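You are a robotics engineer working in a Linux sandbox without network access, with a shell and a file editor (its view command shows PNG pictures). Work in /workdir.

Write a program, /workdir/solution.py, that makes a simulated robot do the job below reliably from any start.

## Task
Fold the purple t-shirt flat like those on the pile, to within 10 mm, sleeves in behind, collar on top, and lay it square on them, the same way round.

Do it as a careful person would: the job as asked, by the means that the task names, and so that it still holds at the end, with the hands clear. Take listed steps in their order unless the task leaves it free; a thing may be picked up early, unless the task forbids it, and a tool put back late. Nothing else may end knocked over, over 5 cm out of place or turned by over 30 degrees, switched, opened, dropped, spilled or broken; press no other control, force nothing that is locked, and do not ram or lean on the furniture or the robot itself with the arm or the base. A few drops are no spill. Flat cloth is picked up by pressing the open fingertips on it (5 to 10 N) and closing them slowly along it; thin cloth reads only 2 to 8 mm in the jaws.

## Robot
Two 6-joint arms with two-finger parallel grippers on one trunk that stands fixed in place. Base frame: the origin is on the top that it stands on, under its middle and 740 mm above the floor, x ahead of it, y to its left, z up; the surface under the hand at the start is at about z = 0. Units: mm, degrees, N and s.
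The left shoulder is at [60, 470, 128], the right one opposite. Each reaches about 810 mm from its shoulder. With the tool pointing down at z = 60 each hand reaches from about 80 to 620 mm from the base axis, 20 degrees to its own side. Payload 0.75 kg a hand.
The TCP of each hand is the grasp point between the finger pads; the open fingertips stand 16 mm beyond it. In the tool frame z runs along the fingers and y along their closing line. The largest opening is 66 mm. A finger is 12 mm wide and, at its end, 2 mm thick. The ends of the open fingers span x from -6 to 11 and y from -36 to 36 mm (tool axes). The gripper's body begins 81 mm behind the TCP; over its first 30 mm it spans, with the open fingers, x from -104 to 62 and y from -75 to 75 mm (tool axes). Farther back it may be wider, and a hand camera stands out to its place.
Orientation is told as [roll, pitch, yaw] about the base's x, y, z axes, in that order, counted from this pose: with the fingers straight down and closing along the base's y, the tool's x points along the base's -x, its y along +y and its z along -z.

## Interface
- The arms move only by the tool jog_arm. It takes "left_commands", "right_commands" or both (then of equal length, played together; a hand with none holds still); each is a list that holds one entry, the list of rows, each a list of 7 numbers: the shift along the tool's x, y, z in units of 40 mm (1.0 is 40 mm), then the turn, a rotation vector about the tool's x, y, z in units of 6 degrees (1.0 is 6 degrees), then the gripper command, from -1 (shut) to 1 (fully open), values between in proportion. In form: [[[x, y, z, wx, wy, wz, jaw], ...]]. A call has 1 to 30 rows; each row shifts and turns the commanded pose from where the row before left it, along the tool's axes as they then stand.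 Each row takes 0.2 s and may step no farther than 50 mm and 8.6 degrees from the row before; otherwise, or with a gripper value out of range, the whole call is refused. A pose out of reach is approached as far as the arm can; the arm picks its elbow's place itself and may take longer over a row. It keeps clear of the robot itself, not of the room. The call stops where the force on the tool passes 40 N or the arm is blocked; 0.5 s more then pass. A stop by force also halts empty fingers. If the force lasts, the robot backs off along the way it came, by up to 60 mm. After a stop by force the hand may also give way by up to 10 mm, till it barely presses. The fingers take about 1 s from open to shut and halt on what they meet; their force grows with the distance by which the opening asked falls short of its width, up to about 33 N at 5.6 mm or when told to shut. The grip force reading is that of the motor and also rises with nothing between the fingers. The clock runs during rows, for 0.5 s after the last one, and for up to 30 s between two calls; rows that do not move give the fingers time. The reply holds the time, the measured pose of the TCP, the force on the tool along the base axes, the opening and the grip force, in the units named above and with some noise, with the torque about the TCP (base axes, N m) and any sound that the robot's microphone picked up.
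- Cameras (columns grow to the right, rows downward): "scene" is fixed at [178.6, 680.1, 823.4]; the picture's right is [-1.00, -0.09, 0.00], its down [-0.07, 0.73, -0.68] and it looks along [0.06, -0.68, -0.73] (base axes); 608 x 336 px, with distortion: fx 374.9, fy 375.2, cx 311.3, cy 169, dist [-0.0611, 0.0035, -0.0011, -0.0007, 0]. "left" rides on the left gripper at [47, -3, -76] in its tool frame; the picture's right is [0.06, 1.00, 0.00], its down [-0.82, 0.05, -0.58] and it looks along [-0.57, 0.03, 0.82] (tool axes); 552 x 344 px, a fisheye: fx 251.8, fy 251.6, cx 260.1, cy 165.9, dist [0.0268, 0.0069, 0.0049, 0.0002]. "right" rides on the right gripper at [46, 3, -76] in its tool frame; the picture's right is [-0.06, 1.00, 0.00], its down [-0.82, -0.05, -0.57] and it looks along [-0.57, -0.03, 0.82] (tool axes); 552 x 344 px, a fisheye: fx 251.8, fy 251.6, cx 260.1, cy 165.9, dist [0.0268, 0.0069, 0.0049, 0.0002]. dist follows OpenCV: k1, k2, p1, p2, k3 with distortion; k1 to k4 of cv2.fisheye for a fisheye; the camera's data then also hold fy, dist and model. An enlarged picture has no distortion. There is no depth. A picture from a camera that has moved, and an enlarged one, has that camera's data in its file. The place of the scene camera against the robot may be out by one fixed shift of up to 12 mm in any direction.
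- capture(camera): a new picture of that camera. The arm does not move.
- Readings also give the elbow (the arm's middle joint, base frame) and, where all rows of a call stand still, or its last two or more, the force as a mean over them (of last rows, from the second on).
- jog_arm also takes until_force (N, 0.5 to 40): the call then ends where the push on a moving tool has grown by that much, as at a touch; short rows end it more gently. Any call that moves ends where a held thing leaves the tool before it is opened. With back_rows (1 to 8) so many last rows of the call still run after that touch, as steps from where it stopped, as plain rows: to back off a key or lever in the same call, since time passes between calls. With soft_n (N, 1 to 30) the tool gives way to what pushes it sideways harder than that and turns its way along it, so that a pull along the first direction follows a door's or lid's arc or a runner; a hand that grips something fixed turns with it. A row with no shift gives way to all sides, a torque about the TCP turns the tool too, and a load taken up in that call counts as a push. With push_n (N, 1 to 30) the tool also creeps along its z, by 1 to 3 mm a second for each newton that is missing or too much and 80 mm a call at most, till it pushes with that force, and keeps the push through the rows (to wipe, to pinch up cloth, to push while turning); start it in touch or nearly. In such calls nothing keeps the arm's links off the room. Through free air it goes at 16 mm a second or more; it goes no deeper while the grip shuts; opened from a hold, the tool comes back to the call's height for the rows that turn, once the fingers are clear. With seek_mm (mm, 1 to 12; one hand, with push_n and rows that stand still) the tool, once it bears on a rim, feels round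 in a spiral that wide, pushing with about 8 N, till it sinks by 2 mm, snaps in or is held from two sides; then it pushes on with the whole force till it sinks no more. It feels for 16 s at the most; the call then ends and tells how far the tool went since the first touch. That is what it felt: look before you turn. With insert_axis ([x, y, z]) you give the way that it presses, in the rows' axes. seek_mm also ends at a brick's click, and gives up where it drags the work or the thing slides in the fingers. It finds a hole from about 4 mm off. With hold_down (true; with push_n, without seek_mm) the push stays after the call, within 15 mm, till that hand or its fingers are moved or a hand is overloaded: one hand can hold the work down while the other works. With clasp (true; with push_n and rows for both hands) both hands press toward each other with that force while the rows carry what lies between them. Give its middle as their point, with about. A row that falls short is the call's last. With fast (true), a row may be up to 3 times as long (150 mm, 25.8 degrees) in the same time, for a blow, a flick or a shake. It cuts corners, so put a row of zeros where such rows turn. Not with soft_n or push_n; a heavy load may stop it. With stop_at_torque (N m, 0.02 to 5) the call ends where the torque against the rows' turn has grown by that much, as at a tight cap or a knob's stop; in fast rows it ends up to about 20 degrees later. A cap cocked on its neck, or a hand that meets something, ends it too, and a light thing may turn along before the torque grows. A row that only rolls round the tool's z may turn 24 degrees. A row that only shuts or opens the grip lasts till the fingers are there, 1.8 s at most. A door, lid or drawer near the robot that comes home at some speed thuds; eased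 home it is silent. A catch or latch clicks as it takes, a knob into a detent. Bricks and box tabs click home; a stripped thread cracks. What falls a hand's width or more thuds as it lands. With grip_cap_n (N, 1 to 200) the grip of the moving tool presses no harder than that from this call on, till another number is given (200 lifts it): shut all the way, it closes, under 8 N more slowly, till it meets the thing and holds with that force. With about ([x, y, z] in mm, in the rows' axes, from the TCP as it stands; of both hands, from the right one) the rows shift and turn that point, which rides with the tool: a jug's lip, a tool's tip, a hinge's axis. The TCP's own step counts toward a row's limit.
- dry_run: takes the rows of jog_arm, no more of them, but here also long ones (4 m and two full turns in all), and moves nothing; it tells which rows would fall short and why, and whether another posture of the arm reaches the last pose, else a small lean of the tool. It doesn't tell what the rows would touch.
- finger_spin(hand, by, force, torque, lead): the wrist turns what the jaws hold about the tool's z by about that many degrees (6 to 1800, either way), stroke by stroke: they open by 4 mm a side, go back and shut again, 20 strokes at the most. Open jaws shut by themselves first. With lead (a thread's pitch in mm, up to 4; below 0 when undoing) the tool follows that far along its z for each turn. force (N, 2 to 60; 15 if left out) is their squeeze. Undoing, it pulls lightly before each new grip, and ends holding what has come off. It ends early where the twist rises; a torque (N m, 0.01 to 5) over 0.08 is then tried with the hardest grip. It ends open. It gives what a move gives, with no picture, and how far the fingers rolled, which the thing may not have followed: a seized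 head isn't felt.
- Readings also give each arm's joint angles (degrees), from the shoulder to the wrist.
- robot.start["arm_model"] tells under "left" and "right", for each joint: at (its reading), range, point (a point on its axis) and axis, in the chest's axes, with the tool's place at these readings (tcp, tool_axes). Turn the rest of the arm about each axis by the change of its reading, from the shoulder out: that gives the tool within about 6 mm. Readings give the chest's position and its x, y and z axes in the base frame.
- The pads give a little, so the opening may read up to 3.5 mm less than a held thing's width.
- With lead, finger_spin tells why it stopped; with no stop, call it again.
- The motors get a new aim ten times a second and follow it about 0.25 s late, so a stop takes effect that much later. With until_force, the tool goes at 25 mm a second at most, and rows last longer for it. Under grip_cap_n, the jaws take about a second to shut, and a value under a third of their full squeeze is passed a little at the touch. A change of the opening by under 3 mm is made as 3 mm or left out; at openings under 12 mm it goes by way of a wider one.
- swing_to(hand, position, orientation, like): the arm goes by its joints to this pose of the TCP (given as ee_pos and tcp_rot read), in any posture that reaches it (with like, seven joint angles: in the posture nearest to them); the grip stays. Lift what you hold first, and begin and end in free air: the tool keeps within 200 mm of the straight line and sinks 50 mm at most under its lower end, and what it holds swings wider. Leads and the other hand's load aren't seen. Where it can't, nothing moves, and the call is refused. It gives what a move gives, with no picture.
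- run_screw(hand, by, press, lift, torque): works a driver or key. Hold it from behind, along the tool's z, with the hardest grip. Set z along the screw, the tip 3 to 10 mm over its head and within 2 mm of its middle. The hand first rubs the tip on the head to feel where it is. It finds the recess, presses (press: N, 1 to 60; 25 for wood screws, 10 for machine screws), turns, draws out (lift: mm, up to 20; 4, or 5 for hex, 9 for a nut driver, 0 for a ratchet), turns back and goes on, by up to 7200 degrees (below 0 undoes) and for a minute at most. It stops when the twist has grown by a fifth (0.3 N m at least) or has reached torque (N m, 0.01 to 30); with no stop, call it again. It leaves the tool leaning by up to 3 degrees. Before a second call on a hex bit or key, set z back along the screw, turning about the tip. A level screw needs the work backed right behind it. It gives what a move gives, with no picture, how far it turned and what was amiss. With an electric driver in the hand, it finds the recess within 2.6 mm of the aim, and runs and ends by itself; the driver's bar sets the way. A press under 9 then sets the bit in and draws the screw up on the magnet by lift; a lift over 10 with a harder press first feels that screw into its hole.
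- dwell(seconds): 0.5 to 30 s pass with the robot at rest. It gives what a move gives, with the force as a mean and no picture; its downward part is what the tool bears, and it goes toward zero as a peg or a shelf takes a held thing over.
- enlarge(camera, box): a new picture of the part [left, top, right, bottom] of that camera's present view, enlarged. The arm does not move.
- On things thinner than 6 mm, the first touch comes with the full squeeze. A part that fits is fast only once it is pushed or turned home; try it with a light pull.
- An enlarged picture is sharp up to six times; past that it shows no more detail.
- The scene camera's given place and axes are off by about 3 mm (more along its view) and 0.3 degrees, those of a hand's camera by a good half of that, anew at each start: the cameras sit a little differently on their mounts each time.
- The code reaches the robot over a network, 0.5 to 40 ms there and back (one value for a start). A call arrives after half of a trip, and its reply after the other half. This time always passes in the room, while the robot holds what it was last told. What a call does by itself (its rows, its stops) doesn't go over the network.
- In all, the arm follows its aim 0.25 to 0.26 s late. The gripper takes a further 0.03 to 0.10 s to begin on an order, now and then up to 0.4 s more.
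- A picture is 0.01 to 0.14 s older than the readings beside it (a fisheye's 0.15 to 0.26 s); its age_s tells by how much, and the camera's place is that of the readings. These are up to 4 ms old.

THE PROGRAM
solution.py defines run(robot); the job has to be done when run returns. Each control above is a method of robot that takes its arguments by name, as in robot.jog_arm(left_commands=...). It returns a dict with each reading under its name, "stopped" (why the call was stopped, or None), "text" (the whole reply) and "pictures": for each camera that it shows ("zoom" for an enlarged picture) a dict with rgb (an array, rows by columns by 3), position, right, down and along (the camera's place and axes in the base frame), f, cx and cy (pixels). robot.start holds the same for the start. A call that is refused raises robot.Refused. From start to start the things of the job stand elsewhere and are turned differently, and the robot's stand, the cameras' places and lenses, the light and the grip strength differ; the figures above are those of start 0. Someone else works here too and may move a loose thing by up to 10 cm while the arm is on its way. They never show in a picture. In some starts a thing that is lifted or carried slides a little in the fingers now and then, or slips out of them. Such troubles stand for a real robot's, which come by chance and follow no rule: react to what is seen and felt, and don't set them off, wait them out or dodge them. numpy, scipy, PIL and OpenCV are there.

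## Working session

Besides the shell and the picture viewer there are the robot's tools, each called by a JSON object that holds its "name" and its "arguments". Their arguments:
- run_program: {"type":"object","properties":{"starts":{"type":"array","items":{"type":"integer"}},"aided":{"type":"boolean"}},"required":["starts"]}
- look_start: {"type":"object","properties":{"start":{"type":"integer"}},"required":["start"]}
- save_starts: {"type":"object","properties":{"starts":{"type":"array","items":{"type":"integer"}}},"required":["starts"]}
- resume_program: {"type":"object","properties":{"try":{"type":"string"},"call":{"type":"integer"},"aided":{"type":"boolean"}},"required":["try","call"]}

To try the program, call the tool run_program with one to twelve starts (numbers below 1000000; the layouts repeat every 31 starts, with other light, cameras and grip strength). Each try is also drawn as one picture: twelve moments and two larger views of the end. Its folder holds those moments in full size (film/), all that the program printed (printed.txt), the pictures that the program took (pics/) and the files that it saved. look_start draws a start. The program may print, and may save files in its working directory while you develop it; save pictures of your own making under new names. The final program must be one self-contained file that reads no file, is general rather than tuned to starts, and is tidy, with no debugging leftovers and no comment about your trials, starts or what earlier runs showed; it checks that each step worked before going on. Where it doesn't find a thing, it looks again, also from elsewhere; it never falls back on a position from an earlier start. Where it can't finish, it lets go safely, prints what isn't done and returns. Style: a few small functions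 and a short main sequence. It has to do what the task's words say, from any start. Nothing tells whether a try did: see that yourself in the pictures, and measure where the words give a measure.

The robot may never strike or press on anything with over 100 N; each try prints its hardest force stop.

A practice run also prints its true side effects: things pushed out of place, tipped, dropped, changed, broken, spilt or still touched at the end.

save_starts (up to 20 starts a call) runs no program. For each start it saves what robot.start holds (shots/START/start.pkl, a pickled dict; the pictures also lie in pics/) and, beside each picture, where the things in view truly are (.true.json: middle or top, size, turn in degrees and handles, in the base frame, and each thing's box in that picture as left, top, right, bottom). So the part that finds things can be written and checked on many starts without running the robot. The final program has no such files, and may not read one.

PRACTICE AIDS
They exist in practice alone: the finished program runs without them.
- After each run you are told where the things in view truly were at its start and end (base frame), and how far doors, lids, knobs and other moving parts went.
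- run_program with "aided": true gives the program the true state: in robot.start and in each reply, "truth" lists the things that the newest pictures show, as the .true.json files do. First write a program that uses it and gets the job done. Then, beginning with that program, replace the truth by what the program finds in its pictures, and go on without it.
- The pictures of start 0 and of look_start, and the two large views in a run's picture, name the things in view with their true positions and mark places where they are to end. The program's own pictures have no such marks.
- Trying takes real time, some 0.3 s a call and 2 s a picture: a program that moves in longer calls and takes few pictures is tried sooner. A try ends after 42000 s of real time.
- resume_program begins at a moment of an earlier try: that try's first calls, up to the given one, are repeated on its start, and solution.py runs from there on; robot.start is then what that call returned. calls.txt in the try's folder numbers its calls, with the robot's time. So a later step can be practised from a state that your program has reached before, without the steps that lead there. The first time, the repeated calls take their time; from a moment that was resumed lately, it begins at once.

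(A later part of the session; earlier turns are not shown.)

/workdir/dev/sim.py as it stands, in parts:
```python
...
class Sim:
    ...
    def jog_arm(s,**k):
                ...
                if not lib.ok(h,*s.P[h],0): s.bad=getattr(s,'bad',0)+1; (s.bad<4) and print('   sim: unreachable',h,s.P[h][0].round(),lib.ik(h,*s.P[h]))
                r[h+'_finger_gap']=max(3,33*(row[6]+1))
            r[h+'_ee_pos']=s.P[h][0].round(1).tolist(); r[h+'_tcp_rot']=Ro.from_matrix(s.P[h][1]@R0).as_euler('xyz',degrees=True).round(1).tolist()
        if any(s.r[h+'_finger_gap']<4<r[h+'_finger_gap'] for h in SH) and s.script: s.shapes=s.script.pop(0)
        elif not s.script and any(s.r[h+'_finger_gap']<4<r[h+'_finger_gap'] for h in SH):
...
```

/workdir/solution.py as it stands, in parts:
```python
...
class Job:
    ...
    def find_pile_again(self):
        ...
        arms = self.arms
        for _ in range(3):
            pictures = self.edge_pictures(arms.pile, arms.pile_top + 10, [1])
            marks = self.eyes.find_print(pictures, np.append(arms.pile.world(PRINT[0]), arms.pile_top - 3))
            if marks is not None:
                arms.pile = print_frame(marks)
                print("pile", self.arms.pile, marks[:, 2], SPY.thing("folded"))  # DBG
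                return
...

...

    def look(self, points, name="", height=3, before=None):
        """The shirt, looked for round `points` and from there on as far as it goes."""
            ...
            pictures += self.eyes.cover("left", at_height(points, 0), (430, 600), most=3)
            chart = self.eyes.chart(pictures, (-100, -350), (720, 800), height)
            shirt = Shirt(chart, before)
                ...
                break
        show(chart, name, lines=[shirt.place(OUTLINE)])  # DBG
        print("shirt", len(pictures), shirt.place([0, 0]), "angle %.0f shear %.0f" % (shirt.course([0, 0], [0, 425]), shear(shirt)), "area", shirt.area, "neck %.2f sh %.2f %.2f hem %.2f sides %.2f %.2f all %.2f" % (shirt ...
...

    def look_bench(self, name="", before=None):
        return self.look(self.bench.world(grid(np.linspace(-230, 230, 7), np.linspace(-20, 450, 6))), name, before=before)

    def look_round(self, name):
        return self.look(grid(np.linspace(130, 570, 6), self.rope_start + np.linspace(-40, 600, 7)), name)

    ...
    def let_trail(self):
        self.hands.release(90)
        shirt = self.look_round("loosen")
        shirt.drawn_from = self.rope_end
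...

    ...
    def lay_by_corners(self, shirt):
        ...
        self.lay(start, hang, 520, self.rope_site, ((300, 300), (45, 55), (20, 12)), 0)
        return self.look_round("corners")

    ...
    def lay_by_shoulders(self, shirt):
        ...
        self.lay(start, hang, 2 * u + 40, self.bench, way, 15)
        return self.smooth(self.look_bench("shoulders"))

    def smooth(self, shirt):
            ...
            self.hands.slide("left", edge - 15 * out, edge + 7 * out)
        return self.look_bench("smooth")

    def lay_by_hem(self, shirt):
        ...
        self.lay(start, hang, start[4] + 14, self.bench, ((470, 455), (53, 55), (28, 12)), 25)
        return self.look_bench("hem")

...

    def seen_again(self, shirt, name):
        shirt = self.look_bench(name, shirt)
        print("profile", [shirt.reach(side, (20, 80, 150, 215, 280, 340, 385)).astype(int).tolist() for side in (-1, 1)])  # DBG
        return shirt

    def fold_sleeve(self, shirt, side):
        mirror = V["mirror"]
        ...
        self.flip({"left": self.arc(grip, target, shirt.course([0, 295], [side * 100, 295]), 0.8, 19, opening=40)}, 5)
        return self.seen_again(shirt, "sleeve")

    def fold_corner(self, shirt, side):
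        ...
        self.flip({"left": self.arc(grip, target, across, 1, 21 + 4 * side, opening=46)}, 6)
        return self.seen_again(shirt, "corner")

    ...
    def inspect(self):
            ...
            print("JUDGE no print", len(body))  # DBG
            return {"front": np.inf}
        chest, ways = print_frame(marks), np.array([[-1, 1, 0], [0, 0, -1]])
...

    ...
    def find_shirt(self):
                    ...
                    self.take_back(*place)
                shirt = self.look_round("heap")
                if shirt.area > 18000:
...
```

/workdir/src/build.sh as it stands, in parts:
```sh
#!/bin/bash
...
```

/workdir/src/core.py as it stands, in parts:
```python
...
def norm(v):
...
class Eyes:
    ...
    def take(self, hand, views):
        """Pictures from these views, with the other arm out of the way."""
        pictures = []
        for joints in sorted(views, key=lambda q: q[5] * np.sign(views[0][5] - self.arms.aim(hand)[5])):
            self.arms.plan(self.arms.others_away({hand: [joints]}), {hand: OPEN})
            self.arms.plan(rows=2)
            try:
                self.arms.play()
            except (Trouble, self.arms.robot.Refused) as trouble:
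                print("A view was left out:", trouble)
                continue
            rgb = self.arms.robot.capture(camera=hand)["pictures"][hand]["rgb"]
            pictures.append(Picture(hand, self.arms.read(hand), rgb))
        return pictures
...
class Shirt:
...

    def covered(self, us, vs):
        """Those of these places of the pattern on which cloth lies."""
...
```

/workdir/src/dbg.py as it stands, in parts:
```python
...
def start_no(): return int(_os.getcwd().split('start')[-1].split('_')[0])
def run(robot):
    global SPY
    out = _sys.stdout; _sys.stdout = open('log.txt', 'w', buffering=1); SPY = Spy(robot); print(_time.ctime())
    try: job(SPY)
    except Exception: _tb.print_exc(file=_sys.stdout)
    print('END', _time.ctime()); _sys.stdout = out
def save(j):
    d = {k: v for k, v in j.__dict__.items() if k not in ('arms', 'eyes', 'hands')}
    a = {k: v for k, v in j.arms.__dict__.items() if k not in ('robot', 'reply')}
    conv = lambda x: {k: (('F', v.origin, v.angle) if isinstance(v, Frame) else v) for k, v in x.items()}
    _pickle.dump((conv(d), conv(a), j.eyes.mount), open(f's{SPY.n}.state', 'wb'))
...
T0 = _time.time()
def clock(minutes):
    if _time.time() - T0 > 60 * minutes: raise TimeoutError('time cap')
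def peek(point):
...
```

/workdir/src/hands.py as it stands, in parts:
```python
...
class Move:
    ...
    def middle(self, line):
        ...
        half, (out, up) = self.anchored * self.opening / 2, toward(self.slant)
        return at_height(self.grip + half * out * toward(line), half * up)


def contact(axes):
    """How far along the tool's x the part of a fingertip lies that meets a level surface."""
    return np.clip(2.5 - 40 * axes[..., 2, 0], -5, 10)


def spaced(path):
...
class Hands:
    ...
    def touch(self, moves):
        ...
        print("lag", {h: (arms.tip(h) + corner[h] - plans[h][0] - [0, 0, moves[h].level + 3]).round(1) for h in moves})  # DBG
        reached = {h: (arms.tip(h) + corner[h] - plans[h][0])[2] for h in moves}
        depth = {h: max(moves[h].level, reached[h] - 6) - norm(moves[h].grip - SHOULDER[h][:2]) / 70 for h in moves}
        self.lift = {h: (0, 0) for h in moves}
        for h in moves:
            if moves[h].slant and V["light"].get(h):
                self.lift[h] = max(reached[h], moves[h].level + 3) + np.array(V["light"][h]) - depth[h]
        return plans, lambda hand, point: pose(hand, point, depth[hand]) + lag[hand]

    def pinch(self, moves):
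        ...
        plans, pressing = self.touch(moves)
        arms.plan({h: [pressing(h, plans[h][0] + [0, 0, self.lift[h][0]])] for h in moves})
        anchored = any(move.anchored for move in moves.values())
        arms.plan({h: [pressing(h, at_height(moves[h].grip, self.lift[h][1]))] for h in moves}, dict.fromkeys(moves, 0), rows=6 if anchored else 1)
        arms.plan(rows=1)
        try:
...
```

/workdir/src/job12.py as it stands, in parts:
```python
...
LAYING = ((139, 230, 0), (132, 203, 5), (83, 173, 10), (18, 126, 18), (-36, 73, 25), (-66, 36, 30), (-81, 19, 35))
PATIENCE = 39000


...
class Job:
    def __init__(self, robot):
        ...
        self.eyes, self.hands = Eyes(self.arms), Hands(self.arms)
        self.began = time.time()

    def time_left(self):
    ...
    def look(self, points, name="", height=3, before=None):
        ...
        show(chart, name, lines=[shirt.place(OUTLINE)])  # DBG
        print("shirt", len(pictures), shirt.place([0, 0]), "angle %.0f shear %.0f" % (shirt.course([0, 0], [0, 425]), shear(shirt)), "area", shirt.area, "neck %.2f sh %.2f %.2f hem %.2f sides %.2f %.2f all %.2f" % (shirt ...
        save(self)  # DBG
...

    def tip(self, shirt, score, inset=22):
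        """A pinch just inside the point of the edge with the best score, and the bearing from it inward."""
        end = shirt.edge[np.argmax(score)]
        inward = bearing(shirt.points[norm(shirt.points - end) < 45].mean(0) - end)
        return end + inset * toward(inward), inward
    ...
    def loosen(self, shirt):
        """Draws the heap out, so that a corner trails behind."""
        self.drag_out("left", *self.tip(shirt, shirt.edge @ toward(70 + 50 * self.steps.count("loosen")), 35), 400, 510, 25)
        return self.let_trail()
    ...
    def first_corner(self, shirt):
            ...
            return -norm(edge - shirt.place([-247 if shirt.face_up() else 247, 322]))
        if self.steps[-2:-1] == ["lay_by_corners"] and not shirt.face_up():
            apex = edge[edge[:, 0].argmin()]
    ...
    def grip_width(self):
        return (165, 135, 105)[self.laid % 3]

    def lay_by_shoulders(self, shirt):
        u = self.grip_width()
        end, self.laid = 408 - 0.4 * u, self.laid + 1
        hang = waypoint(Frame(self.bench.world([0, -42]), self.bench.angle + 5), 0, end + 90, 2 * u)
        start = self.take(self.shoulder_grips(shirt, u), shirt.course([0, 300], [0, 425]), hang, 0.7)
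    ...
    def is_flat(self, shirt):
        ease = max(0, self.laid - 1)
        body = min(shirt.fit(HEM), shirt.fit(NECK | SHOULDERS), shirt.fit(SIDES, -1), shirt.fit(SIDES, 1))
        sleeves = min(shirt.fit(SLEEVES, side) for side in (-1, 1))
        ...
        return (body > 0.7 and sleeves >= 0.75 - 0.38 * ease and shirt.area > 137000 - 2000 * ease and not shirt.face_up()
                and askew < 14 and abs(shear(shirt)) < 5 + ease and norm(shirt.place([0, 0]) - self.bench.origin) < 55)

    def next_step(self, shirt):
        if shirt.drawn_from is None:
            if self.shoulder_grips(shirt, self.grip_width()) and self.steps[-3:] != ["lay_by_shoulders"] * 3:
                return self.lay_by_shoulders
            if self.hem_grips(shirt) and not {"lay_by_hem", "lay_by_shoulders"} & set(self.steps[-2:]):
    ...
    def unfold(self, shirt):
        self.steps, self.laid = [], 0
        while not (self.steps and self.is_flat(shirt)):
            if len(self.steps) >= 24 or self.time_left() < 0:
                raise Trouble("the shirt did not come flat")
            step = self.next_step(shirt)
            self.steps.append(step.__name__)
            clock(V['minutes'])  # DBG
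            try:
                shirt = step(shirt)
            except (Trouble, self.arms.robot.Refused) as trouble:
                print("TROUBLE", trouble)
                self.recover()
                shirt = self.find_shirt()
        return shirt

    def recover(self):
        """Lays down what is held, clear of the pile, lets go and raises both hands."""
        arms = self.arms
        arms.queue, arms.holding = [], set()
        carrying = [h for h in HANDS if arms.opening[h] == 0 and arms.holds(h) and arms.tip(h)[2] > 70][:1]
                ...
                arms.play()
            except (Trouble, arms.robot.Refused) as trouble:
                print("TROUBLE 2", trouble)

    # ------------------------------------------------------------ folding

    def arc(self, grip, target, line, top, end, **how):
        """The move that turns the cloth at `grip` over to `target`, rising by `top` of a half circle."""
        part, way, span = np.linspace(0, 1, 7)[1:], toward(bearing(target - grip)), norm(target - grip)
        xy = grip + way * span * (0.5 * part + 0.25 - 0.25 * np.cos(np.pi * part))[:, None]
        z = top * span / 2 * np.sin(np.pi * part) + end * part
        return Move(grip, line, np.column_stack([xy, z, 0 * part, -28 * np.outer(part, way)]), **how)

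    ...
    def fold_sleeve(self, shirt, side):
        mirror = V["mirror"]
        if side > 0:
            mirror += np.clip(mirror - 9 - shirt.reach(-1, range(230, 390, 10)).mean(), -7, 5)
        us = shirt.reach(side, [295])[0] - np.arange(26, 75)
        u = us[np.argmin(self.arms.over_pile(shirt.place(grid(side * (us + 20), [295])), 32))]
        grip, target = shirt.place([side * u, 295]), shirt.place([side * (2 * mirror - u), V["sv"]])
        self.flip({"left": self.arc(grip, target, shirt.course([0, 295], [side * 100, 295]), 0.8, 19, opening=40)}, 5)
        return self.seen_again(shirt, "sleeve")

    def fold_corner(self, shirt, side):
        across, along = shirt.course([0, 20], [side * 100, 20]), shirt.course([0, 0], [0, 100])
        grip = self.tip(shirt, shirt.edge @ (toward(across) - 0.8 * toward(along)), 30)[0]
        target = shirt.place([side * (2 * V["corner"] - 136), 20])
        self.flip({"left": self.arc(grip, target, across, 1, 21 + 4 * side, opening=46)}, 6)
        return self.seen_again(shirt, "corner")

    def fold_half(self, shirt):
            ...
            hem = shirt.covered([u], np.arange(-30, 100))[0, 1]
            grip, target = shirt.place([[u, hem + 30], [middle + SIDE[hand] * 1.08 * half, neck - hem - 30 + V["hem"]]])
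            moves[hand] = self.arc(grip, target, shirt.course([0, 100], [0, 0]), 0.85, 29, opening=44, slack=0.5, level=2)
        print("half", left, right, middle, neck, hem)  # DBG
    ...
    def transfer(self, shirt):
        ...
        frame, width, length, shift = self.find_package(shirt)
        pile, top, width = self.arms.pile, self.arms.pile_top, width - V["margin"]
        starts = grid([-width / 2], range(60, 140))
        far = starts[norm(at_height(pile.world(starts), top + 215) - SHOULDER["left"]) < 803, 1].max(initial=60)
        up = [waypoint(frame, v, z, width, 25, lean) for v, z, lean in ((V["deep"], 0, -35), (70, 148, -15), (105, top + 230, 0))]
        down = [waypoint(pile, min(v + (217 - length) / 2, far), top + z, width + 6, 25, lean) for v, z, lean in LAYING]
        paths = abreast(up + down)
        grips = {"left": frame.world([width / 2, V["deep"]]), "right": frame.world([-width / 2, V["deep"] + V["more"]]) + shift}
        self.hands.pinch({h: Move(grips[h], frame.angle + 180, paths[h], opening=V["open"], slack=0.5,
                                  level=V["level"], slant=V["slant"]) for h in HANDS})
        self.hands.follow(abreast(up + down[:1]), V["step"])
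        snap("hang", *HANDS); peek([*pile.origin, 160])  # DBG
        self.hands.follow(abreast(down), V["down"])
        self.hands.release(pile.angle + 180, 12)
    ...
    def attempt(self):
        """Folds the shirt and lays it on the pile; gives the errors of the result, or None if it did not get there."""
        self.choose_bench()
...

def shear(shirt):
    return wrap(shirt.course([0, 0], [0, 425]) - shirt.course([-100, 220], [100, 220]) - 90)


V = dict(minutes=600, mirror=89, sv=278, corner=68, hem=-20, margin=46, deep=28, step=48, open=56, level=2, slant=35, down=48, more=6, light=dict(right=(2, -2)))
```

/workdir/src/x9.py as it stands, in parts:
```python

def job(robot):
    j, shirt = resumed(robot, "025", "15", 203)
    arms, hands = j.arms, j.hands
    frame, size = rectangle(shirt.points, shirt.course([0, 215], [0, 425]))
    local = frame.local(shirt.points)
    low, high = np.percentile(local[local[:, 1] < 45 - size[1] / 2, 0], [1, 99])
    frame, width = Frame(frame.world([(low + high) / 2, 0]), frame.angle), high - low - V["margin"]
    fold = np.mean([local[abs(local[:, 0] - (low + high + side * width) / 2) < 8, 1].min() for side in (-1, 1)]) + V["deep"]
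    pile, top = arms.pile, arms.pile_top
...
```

```bash
cd /workdir/runs; for r in 032 033; do grep -hE "JUDGE|ERRORS|package|disagree|pinch<transfer|out " ${r}_start*/log.txt | cut -c1-230; echo; done; cat ../dev/att.py | head -40
```

```text
#1 take<edge_pictures<find_package<transfer t=483.7 dt=6.9 real=4 | l p=[259, 207, 221] F=[-3, 4, -2] gap=59.5 | r p=[320, -416, 303] F=[3, 1, 2] gap=66.0
#2 take<edge_pictures<find_package<transfer t=486.0 dt=2.3 real=2 | l p=[195, 150, 199] F=[-2, 4, -2] gap=66.0 | r p=[304, -515, 304] F=[3, 0, 3] gap=66.0
#4 take<edge_pictures<find_package<transfer t=490.0 dt=4.0 real=2 | l p=[324, 181, 274] F=[-1, 5, -1] gap=66.0
#6 take<edge_pictures<find_package<transfer t=492.3 dt=2.3 real=1 | l p=[136, 218, 300] F=[-1, -3, 1] gap=66.0
#8 take<edge_pictures<find_package<transfer t=494.1 dt=1.8 real=1 | l p=[255, 278, 260] F=[-1, -2, 3] gap=66.0
== chart 01_package after call 9 {'centre': [244.0, 202.0, 15.0], 'top_z': 42.0, 'own_corners': [[167.0, 213.0, 5.0], [186.0, 253.0, 24.0], [270.0, 240.0, 15.0], [205.0, 160.0, 11.0]], 'lies_open': 0.25, 'neck': [127.0, 233.0, 2.0
package 8719 turn 0.5 width 189 189 length 212 neck [  0.5 203.6]
#10 take<disagreement<find_package<transfer t=500.2 dt=6.1 real=3 | l p=[297, 523, 299] F=[-3, -1, -3] gap=66.0 | r p=[300, 124, 187] F=[-2, -5, 0] gap=66.0
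disagreement [-1.3  5.3] ends [ -95.  -126.2]
#12 touch<pinch<transfer<retry t=506.2 dt=6.0 real=3 | l p=[355, 244, 60] F=[2, 0, 2] gap=57.1 | r p=[306, 106, 65] F=[0, 0, 1] gap=57.1
#13 touch<pinch<transfer<retry t=507.4 dt=1.2 real=4 | l p=[354, 245, 24] F=[1, 0, 4] gap=56.8 | r p=[307, 109, 34] F=[0, -2, 4] gap=56.8
#14 pinch<transfer<retry t=509.5 dt=2.1 real=18 | l p=[339, 249, 10] F=[9, -3, 18] gap=7.8 | r p=[297, 118, 25] F=[2, 0, 8] gap=8.2
   out {'left': array([-0., 10.]), 'right': array([-5., 13.])}
JUDGE no print 7720
ERRORS {'front': inf}

#1 take<edge_pictures<find_package<transfer t=483.5 dt=6.7 real=4 | l p=[259, 207, 221] F=[-3, 5, -2] gap=59.5 | r p=[320, -416, 302] F=[2, 2, 1] gap=66.0
#2 take<edge_pictures<find_package<transfer t=485.8 dt=2.3 real=2 | l p=[195, 150, 199] F=[-1, 4, -2] gap=66.0 | r p=[304, -516, 304] F=[4, 0, 2] gap=66.0
#4 take<edge_pictures<find_package<transfer t=489.8 dt=4.0 real=2 | l p=[324, 181, 274] F=[-1, 5, -2] gap=66.0
#6 take<edge_pictures<find_package<transfer t=492.1 dt=2.3 real=1 | l p=[136, 217, 300] F=[-1, -2, 1] gap=66.0
#8 take<edge_pictures<find_package<transfer t=493.9 dt=1.8 real=1 | l p=[254, 278, 260] F=[-1, -2, 2] gap=66.0
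== chart 01_package after call 9 {'centre': [244.0, 202.0, 15.0], 'top_z': 42.0, 'own_corners': [[167.0, 213.0, 5.0], [186.0, 253.0, 24.0], [270.0, 240.0, 15.0], [205.0, 160.0, 11.0]], 'lies_open': 0.25, 'neck': [127.0, 233.0, 2.0
package 8720 turn 0.6 width 188 188 length 214 neck [  1.2 203.9]
#10 take<disagreement<find_package<transfer t=499.9 dt=6.0 real=3 | l p=[298, 523, 299] F=[-2, 0, -2] gap=66.0 | r p=[300, 126, 187] F=[-4, -6, 0] gap=66.0
disagreement [-1.5  4.7] ends [ -94.  -126.1]
#12 touch<pinch<transfer<retry t=505.9 dt=6.0 real=3 | l p=[352, 244, 60] F=[0, 0, 2] gap=57.1 | r p=[306, 106, 64] F=[0, 0, 2] gap=57.1
#13 touch<pinch<transfer<retry t=507.2 dt=1.3 real=5 | l p=[350, 246, 24] F=[1, 1, 7] gap=56.8 | r p=[308, 108, 34] F=[-1, -2, 4] gap=56.8
#14 pinch<transfer<retry t=509.3 dt=2.1 real=20 | l p=[333, 252, 11] F=[7, -1, 15] gap=7.5 | r p=[297, 118, 24] F=[2, 1, 8] gap=8.5
   out {'left': array([-2.,  6.]), 'right': array([-5., 13.])}
JUDGE foot [103.5  93.7 113.7] body [ 98.7  93.3 112.4] far 121 collar -5 turn 1.0 fill 0.886 z [28.8 27.7 30.7]
ERRORS {'width': 1.11, 'length': 0.53, 'place': 0.45, 'squareness': 1.04, 'height': 0.83, 'collar': 0.04, 'turn': 0.13}

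"""attempt table of a run"""
import sys,glob,re,numpy as np,pickle,cv2,ast,os
def attempts(run):
    out=[]
    for d in sorted(glob.glob(f'/workdir/runs/{run}_start*'),key=lambda d:int(d.split('start')[-1])):
        T=open(d+'/log.txt').read().split('\nATTEMPT ')[1:]
        for k,t in enumerate(T):
            a=dict(dir=d,start=int(d.split('start')[-1]),k=k+1,text=t,V=ast.literal_eval(t[t.index('{'):t.index('}')+1]))
            a['charts']=re.findall(r'== chart (\S+)',t)
            m=re.findall(r'package (\d+) turn (\S+) width (\d+) (\d+) length (\d+) neck \[\s*(\S+)\s+(\S+)\s*\]',t)
            a['pack']=[[float(x) for x in p] for p in m]
            m=re.search(r'JUDGE foot \[(.*?)\] body \[(.*?)\] far (\S+) collar (\S+) turn (\S+) fill (\S+) z \[(.*?)\]',t)
            if m: a['judge']=dict(foot=np.array(m[1].split(),float),body=np.array(m[2].split(),float),far=float(m[3]),collar=float(m[4]),turn=float(m[5]),fill=float(m[6]),z=np.array(m[7].split(),float))
            m=re.search(r'ERRORS (\{.*?\})',t)
            if m: a['err']=eval(m[1],{'inf':9.})
            a['gaps']=[[float(g) for g in re.findall(r'gap=([\d.]+)',l)] for l in t.split('\n') if re.match(r'#\d+ (pinch|follow)<transfer',l)]
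            out.append(a)
    return out
def aligned(d,name,origin,angle,sc,R=(140,150),rect=None,gam=0.7):
    c=pickle.load(open(f'{d}/c{name}.pkl','rb')); w,h=int(2*R[0]*sc),int(2*R[1]*sc)
    U,Vv=np.meshgrid((np.arange(w)-w/2)/sc,(h/2-np.arange(h))/sc); a=np.radians(angle); ev=np.array([np.cos(a),np.sin(a)]); eu=np.array([ev[1],-ev[0]])
    P=origin+U[...,None]*eu+Vv[...,None]*ev; C=((P-c['corner'])/2).astype(np.float32)
    im=cv2.remap(c['rgb'][:,:,::-1].copy(),C[...,1],C[...,0],cv2.INTER_CUBIC); im=(255*np.clip(im/255.*1.25,0,1)**gam).astype(np.uint8)
    px=lambda p:(int(w/2+(p-origin)@eu*sc),int(h/2-(p-origin)@ev*sc))
    if rect: cv2.rectangle(im,(int(w/2-94.5*sc),int(h/2-114.5*sc)),(int(w/2+94.5*sc),int(h/2+114.5*sc)),(0,200,0),1)
    t=c['truth']
    if t:
        for k,p in enumerate(t['own_corners']+[t['neck']]): cv2.circle(im,px(np.array(p[:2])),2,[(0,0,255),(0,128,255),(255,255,0),(0,255,0),(255,255,255)][k],-1)
    return im
def label(im,n):
    cv2.putText(im,n,(2,11),0,0.4,(0,0,0),3); cv2.putText(im,n,(2,11),0,0.4,(0,255,255),1); return im
def sheet(ims,nc,out='/tmp/a.png'):
    h=max(i.shape[0] for i in ims); w=max(i.shape[1] for i in ims)
    ims=[np.pad(i,((0,h-i.shape[0]+1),(0,w-i.shape[1]+1),(0,0))) for i in ims]
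    while len(ims)%nc: ims.append(np.zeros_like(ims[0]))
    cv2.imwrite(out,np.vstack([np.hstack(ims[i:i+nc]) for i in range(0,len(ims),nc)]))
def load(a,suffix): 
    n=[c for c in a['charts'] if c.endswith(suffix)][-1]; return n,pickle.load(open(f"{a['dir']}/c{n}.pkl",'rb'))
def pack_im(a,sc):
    n,c=load(a,'package'); l=c['lines'][0]; e=l[1]-l[0]
```

```bash
cd /workdir/src; cp core.py core12.py; cp hands.py hands12.py; cp job12.py job13.py
python3 - <<'E'
import re
def sub(path, pairs):
    t=open(path).read()
    for a,b in pairs:
        assert t.count(a)==1,(path,a,t.count(a))
        t=t.replace(a,b)
    open(path,'w').write(t)

sub('hands.py',[
('''        return at_height(self.grip + half * out * toward(line), half * up)
''','''        return at_height(self.grip + half * out * toward(line), half * up)

    def depth(self, hand, reached):
        """The height to ask for, given the one reached at a touch; a finger that slides in under cloth only rests."""
        if self.slant:
            return max(reached, self.level + 3) - 0.5
        return max(self.level, reached - 6) - norm(self.grip - SHOULDER[hand][:2]) / 70
'''),
('''        reached = {h: (arms.tip(h) + corner[h] - plans[h][0])[2] for h in moves}
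        depth = {h: max(moves[h].level, reached[h] - 6) - norm(moves[h].grip - SHOULDER[h][:2]) / 70 for h in moves}
        self.lift = {h: (0, 0) for h in moves}
        for h in moves:
            if moves[h].slant and V["light"].get(h):
                self.lift[h] = max(reached[h], moves[h].level + 3) + np.array(V["light"][h]) - depth[h]
''','''        depth = {h: moves[h].depth(h, (arms.tip(h) + corner[h] - plans[h][0])[2]) for h in moves}
'''),
('''        arms.plan({h: [pressing(h, plans[h][0] + [0, 0, self.lift[h][0]])] for h in moves})
        anchored = any(move.anchored for move in moves.values())
        arms.plan({h: [pressing(h, at_height(moves[h].grip, self.lift[h][1]))] for h in moves}, dict.fromkeys(moves, 0), rows=6 if anchored else 1)
''','''        first = next(iter(moves.values()))
        dip = 2 if first.slant else 0
        arms.plan({h: [pressing(h, plans[h][0] + [0, 0, dip])] for h in moves})
        arms.plan({h: [pressing(h, at_height(moves[h].grip, -dip))] for h in moves}, dict.fromkeys(moves, 0),
                  rows=6 if first.anchored else 1)
'''),
])

sub('job13.py',[
('''PATIENCE = 39000
''','''SLEEVE_CREASE, SLEEVE_AIM, CORNER_CREASE, HEM_SHORT = 89, 278, 68, 20
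GRIP_INSET, GRIP_DEPTH, FOLD_THICKNESS = 23, 33, 5.7
PATIENCE, ATTEMPTS = 38000, 24
'''),
('''        self.began = time.time()
''','''        self.began, self.steps = time.time(), []
        self.mishaps = (Trouble, robot.Refused, ValueError, IndexError)
'''),
('''        pictures = []
        for hand in HANDS:
            half = grid(np.linspace(0, 520, 7), SIDE[hand] * np.linspace(0, 460, 6))
            pictures += self.eyes.cover(hand, at_height(half, 0), (450, 620))
        note = self.eyes.chart(pictures, (-300, -600), (700, 600), 50).note()
        if note is None:
            raise Trouble("the pile is not in view")
        marks = self.eyes.calibrate(np.append(note, 50))
        self.arms.pile, self.arms.pile_top = print_frame(marks), marks[:, 2].mean() + 3
        print("pile", self.arms.pile, marks[:, 2], SPY.thing("folded"))  # DBG
''','''        """Finds the pile by its print, and calibrates both arms on that."""
        for hand in ("right", "left", "right", "right"):
            try:
                half = grid(np.linspace(0, 520, 7), np.linspace(-460, 0, 6))
                pictures = self.eyes.cover(hand, at_height(half, 0), (450, 620))
                note = self.eyes.chart(pictures, (-300, -600), (700, 30), 50).note()
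                if note is None:
                    raise Trouble("no print is in view")
                marks = self.eyes.calibrate(np.append(note, 50))
                self.arms.pile, self.arms.pile_top = print_frame(marks), marks[:, 2].mean() + 3
                print("pile", self.arms.pile, marks[:, 2], SPY.thing("folded"))  # DBG
                return
            except self.mishaps as trouble:
                print("Looking for the pile again:", trouble)
        raise Lost("no pile stands on the right, and only the left has room for folding")
'''),
('''    def tip(self, shirt, score, inset=22):
        """A pinch just inside the point of the edge with the best score, and the bearing from it inward."""
        end = shirt.edge[np.argmax(score)]
''','''    def tip(self, shirt, score, inset=22, room=45):
        """A pinch just inside the free point of the edge with the best score, and the bearing from it inward."""
        crowded = self.arms.over_pile(shirt.edge, room) | (norm(shirt.edge) < 2.5 * room)
        end = shirt.edge[np.argmax(score - 1e4 * crowded)]
'''),
('''toward(70 + 50 * self.steps.count("loosen"))''','''toward(120 + 50 * self.steps.count("loosen"))'''),
('''self.steps[-2:-1] == ["lay_by_corners"]''','''self.steps[-1:] == ["lay_by_corners"]'''),
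('''        return (165, 135, 105)[self.laid % 3]
''','''        return 135 if self.steps[-1:] == ["lay_by_shoulders"] else 165
'''),
('''        end, self.laid = 408 - 0.4 * u, self.laid + 1
''','''        end = 408 - 0.4 * u
'''),
('''        ease = max(0, self.laid - 1)
''','''        ease = np.interp(self.steps.count("lay_by_shoulders"), [1, 2, 7], [0, 1, 2])
'''),
('''            if self.shoulder_grips(shirt, self.grip_width()) and self.steps[-3:] != ["lay_by_shoulders"] * 3:
''','''            if self.steps[-4:].count("mishap") > 1 and self.steps[-1] == "mishap":
                return self.loosen
            if self.shoulder_grips(shirt, self.grip_width()) and self.steps[-2:] != ["lay_by_shoulders"] * 2:
'''),
('''        self.steps, self.laid = [], 0
        while not (self.steps and self.is_flat(shirt)):
            if len(self.steps) >= 24 or self.time_left() < 0:
                raise Trouble("the shirt did not come flat")
            step = self.next_step(shirt)
            self.steps.append(step.__name__)
            clock(V['minutes'])  # DBG
            try:
                shirt = step(shirt)
            except (Trouble, self.arms.robot.Refused) as trouble:
                print("TROUBLE", trouble)
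                self.recover()
                shirt = self.find_shirt()
        return shirt
''','''        """Lays the shirt out again and again, till it lies flat and face down on the bench."""
        self.steps = []
        while len(self.steps) < 30 and self.time_left() > 0:
            step = self.next_step(shirt)
            clock()  # DBG
            try:
                shirt = step(shirt)
                self.steps.append(step.__name__)
            except self.mishaps as trouble:
                self.steps += [step.__name__, "mishap"]
                self.recover(trouble)
                shirt = self.find_shirt()
            if self.is_flat(shirt):
                return shirt
        raise Trouble("the shirt did not come flat")
'''),
('''    def recover(self):
        """Lays down what is held, clear of the pile, lets go and raises both hands."""
        arms = self.arms
''','''    def recover(self, trouble=None):
        """Lays down what is held, clear of the pile, lets go and raises both hands."""
        if trouble:
            print("Letting go:", trouble)
            isinstance(trouble, Trouble) or _tb.print_exc(file=_sys.stdout)  # DBG
        arms = self.arms
'''),
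('''            except (Trouble, arms.robot.Refused) as trouble:
                print("TROUBLE 2", trouble)
''','''            except self.mishaps as hitch:
                print(f"The {hand} hand stopped on its way back:", hitch)
'''),
('''    def arc(self, grip, target, line, top, end, **how):
        """The move that turns the cloth at `grip` over to `target`, rising by `top` of a half circle."""
''','''    def arc(self, grip, target, line, top, end, opening, **how):
        """The move that turns the cloth at `grip` over to `target`, rising by `top` of a half circle.

        Where the pile leaves no room for the fingers, they pinch nearer to the crease.
        """
        insets = np.arange(0, 50, 2)[:, None] * toward(line)
        inset = insets[np.argmin(self.arms.over_pile(grip + opening / 2 * toward(line) - insets, opening / 2 + 12))]
        grip, target = grip - inset, target + inset
'''),
('''-28 * np.outer(part, way)]), **how)''','''-28 * np.outer(part, way)]), opening, **how)'''),
('''        mirror = V["mirror"]
        if side > 0:
            mirror += np.clip(mirror - 9 - shirt.reach(-1, range(230, 390, 10)).mean(), -7, 5)
        us = shirt.reach(side, [295])[0] - np.arange(26, 75)
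        u = us[np.argmin(self.arms.over_pile(shirt.place(grid(side * (us + 20), [295])), 32))]
        grip, target = shirt.place([side * u, 295]), shirt.place([side * (2 * mirror - u), V["sv"]])
        self.flip({"left": self.arc(grip, target, shirt.course([0, 295], [side * 100, 295]), 0.8, 19, opening=40)}, 5)
''','''        crease, u = SLEEVE_CREASE, shirt.reach(side, [295])[0] - 26
        if side > 0:
            crease += np.clip(crease - 9 - shirt.reach(-1, range(230, 390, 10)).mean(), -7, 5)
        grip, target = shirt.place([[side * u, 295], [side * (2 * crease - u), SLEEVE_AIM]])
        self.flip({"left": self.arc(grip, target, shirt.course([0, 295], [side * 100, 295]), 0.8, 19, 40)}, 5)
'''),
('''toward(along)), 30)[0]
        target = shirt.place([side * (2 * V["corner"] - 136), 20])
        self.flip({"left": self.arc(grip, target, across, 1, 21 + 4 * side, opening=46)}, 6)
''','''toward(along)), 30, room=0)[0]
        target = shirt.place([side * (2 * CORNER_CREASE - 136), 20])
        self.flip({"left": self.arc(grip, target, across, 1, 21 + 4 * side, 46)}, 6)
'''),
('''neck - hem - 30 + V["hem"]]])''','''neck - hem - 30 - HEM_SHORT]])'''),
('''0.85, 29, opening=44, slack=0.5, level=2)''','''0.85, 29, 44, slack=0.5, level=2)'''),
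('''width - V["margin"]''','''width - 2 * GRIP_INSET'''),
('''((V["deep"], 0, -35)''','''((GRIP_DEPTH, 0, -35)'''),
('''min(v + (217 - length) / 2, far)''','''min(v + (213 - length) / 2, far)'''),
('''        grips = {"left": frame.world([width / 2, V["deep"]]), "right": frame.world([-width / 2, V["deep"] + V["more"]]) + shift}
        self.hands.pinch({h: Move(grips[h], frame.angle + 180, paths[h], opening=V["open"], slack=0.5,
                                  level=V["level"], slant=V["slant"]) for h in HANDS})
        self.hands.follow(abreast(up + down[:1]), V["step"])
''','''        grips = {"left": frame.world([width / 2, GRIP_DEPTH]), "right": frame.world([-width / 2, GRIP_DEPTH]) + shift}
        self.hands.pinch({h: Move(grips[h], frame.angle + 180, paths[h], 56, slack=0.5, level=2, slant=35) for h in HANDS})
        if min(self.arms.reply[h + "_finger_gap"] for h in HANDS) < FOLD_THICKNESS:
            self.hands.release(frame.angle + 180, 12)
            raise Missed("a hand has not got all layers")
        self.hands.follow(abreast(up + down[:1]))
'''),
('''abreast(down), V["down"])''','''abreast(down))'''),
('''                print("TROUBLE", trouble)
                self.recover()
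                shirt = self.look_bench("missed", shirt)
''','''                self.recover(trouble)
                shirt = self.look_bench("missed", shirt)
'''),
('''            except (Trouble, self.arms.robot.Refused) as trouble:
                print("TROUBLE", trouble)
                self.recover()
        raise Lost''','''            except self.mishaps as trouble:
                self.recover(trouble)
        raise Lost'''),
('''gives the errors of the result, or None if it did not get there."""''','''gives the errors of the result."""'''),
('''        except (Trouble, self.arms.robot.Refused) as trouble:
            print("TROUBLE This attempt ends:", trouble)
            self.recover()
''','''        except self.mishaps as trouble:
            self.recover(trouble)
            return {"the shirt is not folded on the pile": np.inf}

    def work(self):
        """Tries till the shirt lies well, asking less as the time for better tries runs out; gives what is amiss."""
        for count in range(1, ATTEMPTS + 1):
            errors = self.attempt()
            print(f"Attempt {count}, errors as shares of what is allowed:", {k: round(float(e), 2) for k, e in errors.items()})
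            left = min(ATTEMPTS - count, count * self.time_left() / (time.time() - self.began))
            if max(errors.values()) < np.interp(left, [1, 1.2, 3, 6], [9, 1.45, 1.25, 1]) or left <= 0:
                break
        return [name for name, error in errors.items() if error > 1.3]
'''),
('''def shear(shirt):
    return wrap(shirt.course([0, 0], [0, 425]) - shirt.course([-100, 220], [100, 220]) - 90)


V = dict(minutes=600, mirror=89, sv=278, corner=68, hem=-20, margin=46, deep=28, step=48, open=56, level=2, slant=35, down=48, more=6, light=dict(right=(2, -2)))
''','''def run(robot):
    job = Job(robot)
    try:
        job.find_pile()
        faults = job.work()
    except Lost as lost:
        faults = [f"the shirt is not folded on the pile ({lost})"]
    job.recover()
    print("Not done: " + ", ".join(faults) if faults else "The shirt lies folded on the pile.")
'''),
('''abs(shear(shirt)) < 5 + ease''','''abs(shirt.shear()) < 5 + ease'''),
('''shear(shirt)), "area"''','''shirt.shear()), "area"'''),
])
sub('core.py',[('''    def covered(self, us, vs):''','''    def shear(self):
        return wrap(self.course([0, 0], [0, 425]) - self.course([-100, 220], [100, 220]) - 90)

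    def covered(self, us, vs):''')])
sub('dbg.py',[('''def clock(minutes):
    if _time.time() - T0 > 60 * minutes: raise TimeoutError('time cap')''','''MINUTES = 700
def clock(less=0):
    if _time.time() - T0 > 60 * (MINUTES - less): raise TimeoutError('time cap')'''),
("def run(robot):\n    global SPY","main = run\ndef run(robot):\n    global SPY")])
E
grep -n 'V\[' core.py hands.py job13.py; grep -n "laid" job13.py
```

```text
190:        snap("laid", "scene")  # DBG
```

```bash
cd /workdir/src; cat > sub.py <<'E'
def sub(path, pairs):
    t=open(path).read()
    for a,b in pairs:
        assert t.count(a)==1,(path,a,t.count(a))
        t=t.replace(a,b)
    open(path,'w').write(t)
E
python3 - <<'E'
from sub import sub
sub('job13.py',[
('def look(self, points, name="", height=3, before=None):','def look(self, points, before=None):'),
('(720, 800), height)','(720, 800), 3)'),
('show(chart, name, lines=[shirt.place(OUTLINE)])  # DBG','show(chart, who(), lines=[shirt.place(OUTLINE)]); before and profile(shirt)  # DBG'),
('def look_bench(self, name="", before=None):','def look_bench(self, before=None):'),
('np.linspace(-20, 450, 6))), name, before=before)','np.linspace(-20, 450, 6))), before)'),
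('def look_round(self, name):','def look_round(self):'),
('np.linspace(-40, 600, 7)), name)','np.linspace(-40, 600, 7)))'),
('look_round("loosen")','look_round()'),('look_round("corners")','look_round()'),('look_round("heap")','look_round()'),
('look_bench("shoulders")','look_bench()'),('look_bench("smooth")','look_bench()'),('look_bench("hem")','look_bench()'),
('look_bench("missed", shirt)','look_bench(shirt)'),
('''    def seen_again(self, shirt, name):
        shirt = self.look_bench(name, shirt)
        print("profile", [shirt.reach(side, (20, 80, 150, 215, 280, 340, 385)).astype(int).tolist() for side in (-1, 1)])  # DBG
        return shirt

''',''),
('self.seen_again(shirt, "sleeve")','self.look_bench(shirt)'),('self.seen_again(shirt, "corner")','self.look_bench(shirt)'),
('< FOLD_THICKNESS:','< FOLD_THICKNESS - self.misses:'),
('''        for _ in range(3):
            try:
                return step(shirt, *what)
            except Missed as trouble:
                self.recover(trouble)
''','''        self.misses = 0
        while self.misses < 3:
            try:
                return step(shirt, *what)
            except Missed as trouble:
                self.misses += 1
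                self.recover(trouble)
'''),
('self.began, self.steps = time.time(), []','self.began, self.steps, self.misses = time.time(), [], 0'),
('{"the shirt is not folded on the pile": np.inf}','{"folding it and laying it on the pile": np.inf}'),
('{"front": np.inf}','{"front on top": np.inf}'),
('[f"the shirt is not folded on the pile ({lost})"]','[f"folding it and laying it on the pile ({lost})"]'),
('"Not done: " + ", ".join(faults)','"Not done for the shirt: " + ", ".join(faults)'),
])
open('dbg.py','a').write('''
def who():
    m = dict(let_trail='loosen', lay_by_corners='corners', lay_by_shoulders='shoulders', smooth='smooth', lay_by_hem='hem', fold_sleeve='sleeve', fold_corner='corner', retry='missed', find_shirt='heap')
    return next((m[f.name] for f in _tb.extract_stack()[::-1] if f.name in m), 'look')
def profile(shirt):
    try: print("profile", [shirt.reach(side, (20, 80, 150, 215, 280, 340, 385)).astype(int).tolist() for side in (-1, 1)])
    except Trouble: pass
''')
open('x9.py','w').write('''

def job(robot):
    j, shirt = resumed(robot, "031", *{21: ("15", 254), 27: ("10", 189), 3: ("14", 246), 24: ("17", 278), 26: ("10", 192)}[start_no()])
    j.began = time.time(); j.mishaps = (Trouble, robot.Refused)
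    j.retry(j.transfer, shirt)
    print("ERRORS", {k: round(float(v), 2) for k, v in j.inspect().items()})
''')
open('b3.py','w').write('''

def job(robot):
    global MINUTES
    rng = np.random.default_rng(start_no() + 2000)
    MINUTES = 270
    j = Job(robot)
    j.find_pile()
    while True:
        V = {k: int(rng.choice(c)) for k, c in dict(GRIP_DEPTH=(31, 37), GRIP_INSET=(21, 29), CORNER_CREASE=(66, 70), HEM_SHORT=(16, 24)).items()}
        globals().update(V)
        print("ATTEMPT", _time.ctime(), V)
        errors = j.attempt()
        print("ERRORS", {k: round(float(v), 2) for k, v in errors.items()}, _time.ctime())
        clock(35)
''')
open('m1.py','w').write('''

def job(robot):
    main(robot)
''')
E
sed -i 's/^def save(j):/def save(j):/; s/if k not in (.arms., .eyes., .hands.)}/if k not in ("arms", "eyes", "hands", "mishaps")}/' dbg.py; grep -n "mishaps" dbg.py
cat > final.sh <<'E'
#!/bin/bash
cd /workdir/src; cat core.py hands.py $1 | grep -v '# DBG' > /workdir/solution.py
E
chmod +x final.sh; ./build.sh hands.py job13.py m1.py; cd ../dev; for n in 0 2; do (timeout 500 python3 sim.py $n; grep -v '^#\|^   ' /tmp/m_start$n/log.txt | cut -c1-170 | tail -32) > /tmp/sim$n.txt 2>&1 & done; wait; cat /tmp/sim0.txt; tail -12 /tmp/sim2.txt
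```

```text
45:    d = {k: v for k, v in j.__dict__.items() if k not in ("arms", "eyes", "hands", "mishaps")}
{'left': array([ 0. ,  0. ,  0. ,  1.1, -1.8, -3.7]), 'right': array([ 0. ,  0. ,  0. , -3.9,  2.5,  3.3])}
half 93.0 -91.0 -0.21428571428571427 427.0 -2.0
touch 108 {'left': (array([501., 189.]), -19, array([173., 307.,  29.,   0.,  26.,  -9.]), array([ -44.,  -18.,  147.,  -14.,   52., -106.])), 'right': (array([455.,  53.
lag {'left': array([-0.1,  0.1,  0. ]), 'right': array([-0. , -0.1,  0. ])}
pile Frame(origin=array([ 180.4, -184.7]), angle=np.float64(12.066056844238076)) [61.4 61.9 62. ] {'name': 'folded purple t-shirt', 'centre': [180.0, -184.0, 52.0], 'size
== chart 11_package after call 194 {'centre': [145.0, 159.0, 30.0], 'top_z': 78.0, 'own_corners': [[108.0, 162.0, 2.0], [103.0, 220.0, 2.0], [94.0, 180.0, 23.0], [178.0, 
package 9327 turn -0.5 width 178 181 length 223 neck [  0.4 154.8]
== chart 12_endr after call 196 {'centre': [145.0, 159.0, 30.0], 'top_z': 78.0, 'own_corners': [[108.0, 162.0, 2.0], [103.0, 220.0, 2.0], [94.0, 180.0, 23.0], [178.0, 168
disagreement [ 2.9 -3.9] ends [ -89.3 -112.8]
touch 57 {'left': (array([299., 250.]), 340, array([  82., -135.,   84.,   32.,   39.,  -17.]), array([-91.,  32.,  73.,  12.,  43., -19.])), 'right': (array([258., 122.]
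lag {'left': array([-0. ,  0. ,  0.1]), 'right': array([ 0.1,  0. , -0.1])}
Letting go: a hand has not got all layers
Letting go: the shirt is not in view
Attempt 1, errors as shares of what is allowed: {'folding it and laying it on the pile': inf}
bench Frame(origin=array([505.,  95.]), angle=160) Frame(origin=array([445., 155.]), angle=180) -20
Letting go: the shirt is not in view
touch 50 {'right': (array([ 245., -222.]), 12, array([345., 230.,  60.,   0.,   0.,   0.,   0.]), array([ 66.,  56.,  47.,  21.,  20., -52.]))}
lag {'right': array([ 0. , -0.1,  0. ])}
Traceback (most recent call last):
  File "/workdir/solution.py", line 1319, in run
  File "/workdir/solution.py", line 1278, in job
  File "/workdir/solution.py", line 1270, in run
  File "/workdir/solution.py", line 1258, in work
  File "/workdir/solution.py", line 1249, in attempt
  File "/workdir/solution.py", line 1237, in find_shirt
  File "/workdir/solution.py", line 1230, in take_back
  File "/workdir/solution.py", line 742, in release
  File "/workdir/solution.py", line 747, in rise
  File "/workdir/solution.py", line 209, in play
  File "/workdir/solution.py", line 1292, in call
  File "/workdir/dev/sim.py", line 39, in jog_arm
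TimeoutError: done
END Sun Jan  3 08:39:20 2027
  File "/workdir/solution.py", line 1270, in run
  File "/workdir/solution.py", line 1258, in work
  File "/workdir/solution.py", line 1249, in attempt
  File "/workdir/solution.py", line 1237, in find_shirt
  File "/workdir/solution.py", line 1230, in take_back
  File "/workdir/solution.py", line 742, in release
  File "/workdir/solution.py", line 747, in rise
  File "/workdir/solution.py", line 209, in play
  File "/workdir/solution.py", line 1292, in call
  File "/workdir/dev/sim.py", line 39, in jog_arm
TimeoutError: done
END Sun Jan  3 08:39:21 2027
```

```bash
cd /workdir/dev; sed -i "s/max(3,33\*(row\[6\]+1))/max(8,33*(row[6]+1))/; s/_finger_gap'\]<4<r/_finger_gap']<9<r/g" sim.py; grep -c "<9<" sim.py; for n in 0 3; do (timeout 500 python3 sim.py $n; grep -v '^#\|^   ' /tmp/m_start$n/log.txt | cut -c1-150 | grep -v "File\|^lag" | tail -12) > /tmp/sim$n.txt 2>&1 & done; wait; cat /tmp/sim0.txt /tmp/sim3.txt; cd ../src; ./build.sh hands.py job13.py x9.py
```

```text
2
{'left': array([ 0. ,  0. ,  0. ,  1.1, -1.8, -3.7]), 'right': array([ 0. ,  0. ,  0. , -3.9,  2.5,  3.3])}
== chart 12_endr after call 196 {'centre': [145.0, 159.0, 30.0], 'top_z': 78.0, 'own_corners': [[108.0, 162.0, 2.0], [103.0, 220.0, 2.0], [94.0, 180.0
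disagreement [ 2.9 -3.9] ends [ -89.3 -112.8]
touch 57 {'left': (array([299., 250.]), 340, array([  82., -135.,   84.,   32.,   39.,  -17.]), array([-91.,  32.,  73.,  12.,  43., -19.])), 'right':
== chart 13_end after call 225 {'centre': [145.0, 159.0, 30.0], 'top_z': 78.0, 'own_corners': [[108.0, 162.0, 2.0], [103.0, 220.0, 2.0], [94.0, 180.0,
JUDGE no print 6874
Attempt 1, errors as shares of what is allowed: {'front on top': inf}
bench Frame(origin=array([505.,  95.]), angle=160) Frame(origin=array([445., 155.]), angle=180) -20
Letting go: the shirt is not in view
touch 50 {'right': (array([ 245., -222.]), 12, array([345., 230.,  60.,   0.,   0.,   0.,   0.]), array([ 66.,  56.,  47.,  21.,  20., -52.]))}
Traceback (most recent call last):
TimeoutError: done
END Sun Jan  3 08:39:42 2027
{'left': array([ 0. ,  0. ,  0. , -3.3, -2.1,  2.4]), 'right': array([ 0. ,  0. ,  0. ,  0.7, -3.2, -0.5])}
== chart 12_endr after call 194 {'centre': [233.0, 113.0, 30.0], 'top_z': 78.0, 'own_corners': [[197.0, 119.0, 2.0], [197.0, 177.0, 2.0], [184.0, 138.
disagreement [ 2.5 -2.7] ends [ -89.2 -113.1]
touch 67 {'left': (array([299., 249.]), 340, array([ 204., -154.,   85.,  -13.,   16.,  -40.]), array([ -80.,   33.,   76.,   17.,   29., -149.])), 'r
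== chart 13_end after call 223 {'centre': [233.0, 113.0, 30.0], 'top_z': 78.0, 'own_corners': [[197.0, 119.0, 2.0], [197.0, 177.0, 2.0], [184.0, 138.0
JUDGE no print 7310
Attempt 1, errors as shares of what is allowed: {'front on top': inf}
bench Frame(origin=array([505.,  95.]), angle=160) Frame(origin=array([445., 145.]), angle=180) -20
Letting go: the shirt is not in view
touch 49 {'right': (array([ 259., -331.]), -33, array([345., 230.,  60.,   0.,   0.,   0.,   0.]), array([66., 56., 47., 21., 20., -7.]))}
Traceback (most recent call last):
TimeoutError: done
END Sun Jan  3 08:39:43 2027
```

{"name": "resume_program", "arguments": {"try": "031_start27", "call": 189, "aided": true}}

```text
start 27: the program ran to its end; ended at 498 s after 91 calls; force stops 0; side effects: none; picture: runs/034_start27/film.png
truly, at the start (base frame, mm): purple choir t-shirt middle [181.0, 65.0, 30.0], its own corners (two of the hem, then the upper outer ends) [[151.0, 86.0, 2.0], [177.0, 139.0, 2.0], [148.0, 109.0, 23.0], [214.0, 56.0, 1.0]], the middle of its top edge [232.0, 117.0, 3.0], 21% lying open; music book middle [557.0, -503.0, 24.0], turned -1.0 degrees; music book middle [558.0, -503.0, 8.0], turned -1.0 degrees; folded purple t-shirt middle [205.0, -221.0, 52.0], turned -72.0 degrees; folded purple t-shirt middle [204.0, -221.0, 31.0], turned -71.0 degrees; folded purple t-shirt middle [212.0, -223.0, 10.0], turned -74.0 degrees; stock box middle [630.0, 400.0, 28.0], turned -95.0 degrees
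truly, at the end (base frame, mm): purple choir t-shirt middle [191.0, -227.0, 79.0], its own corners (two of the hem, then the upper outer ends) [[257.0, -144.0, 71.0], [223.0, -207.0, 64.0], [276.0, -203.0, 70.0], [210.0, -225.0, 81.0]], the middle of its top edge [312.0, -196.0, 64.0], 29% lying open; folded purple t-shirt middle [205.0, -221.0, 52.0], turned -72.0 degrees; folded purple t-shirt middle [204.0, -221.0, 31.0], turned -71.0 degrees; folded purple t-shirt middle [212.0, -223.0, 10.0], turned -74.0 degrees; music book middle [557.0, -503.0, 24.0], turned -1.0 degrees; music book middle [558.0, -503.0, 8.0], turned -1.0 degrees; stock box middle [630.0, 400.0, 28.0], turned -95.0 degrees
```

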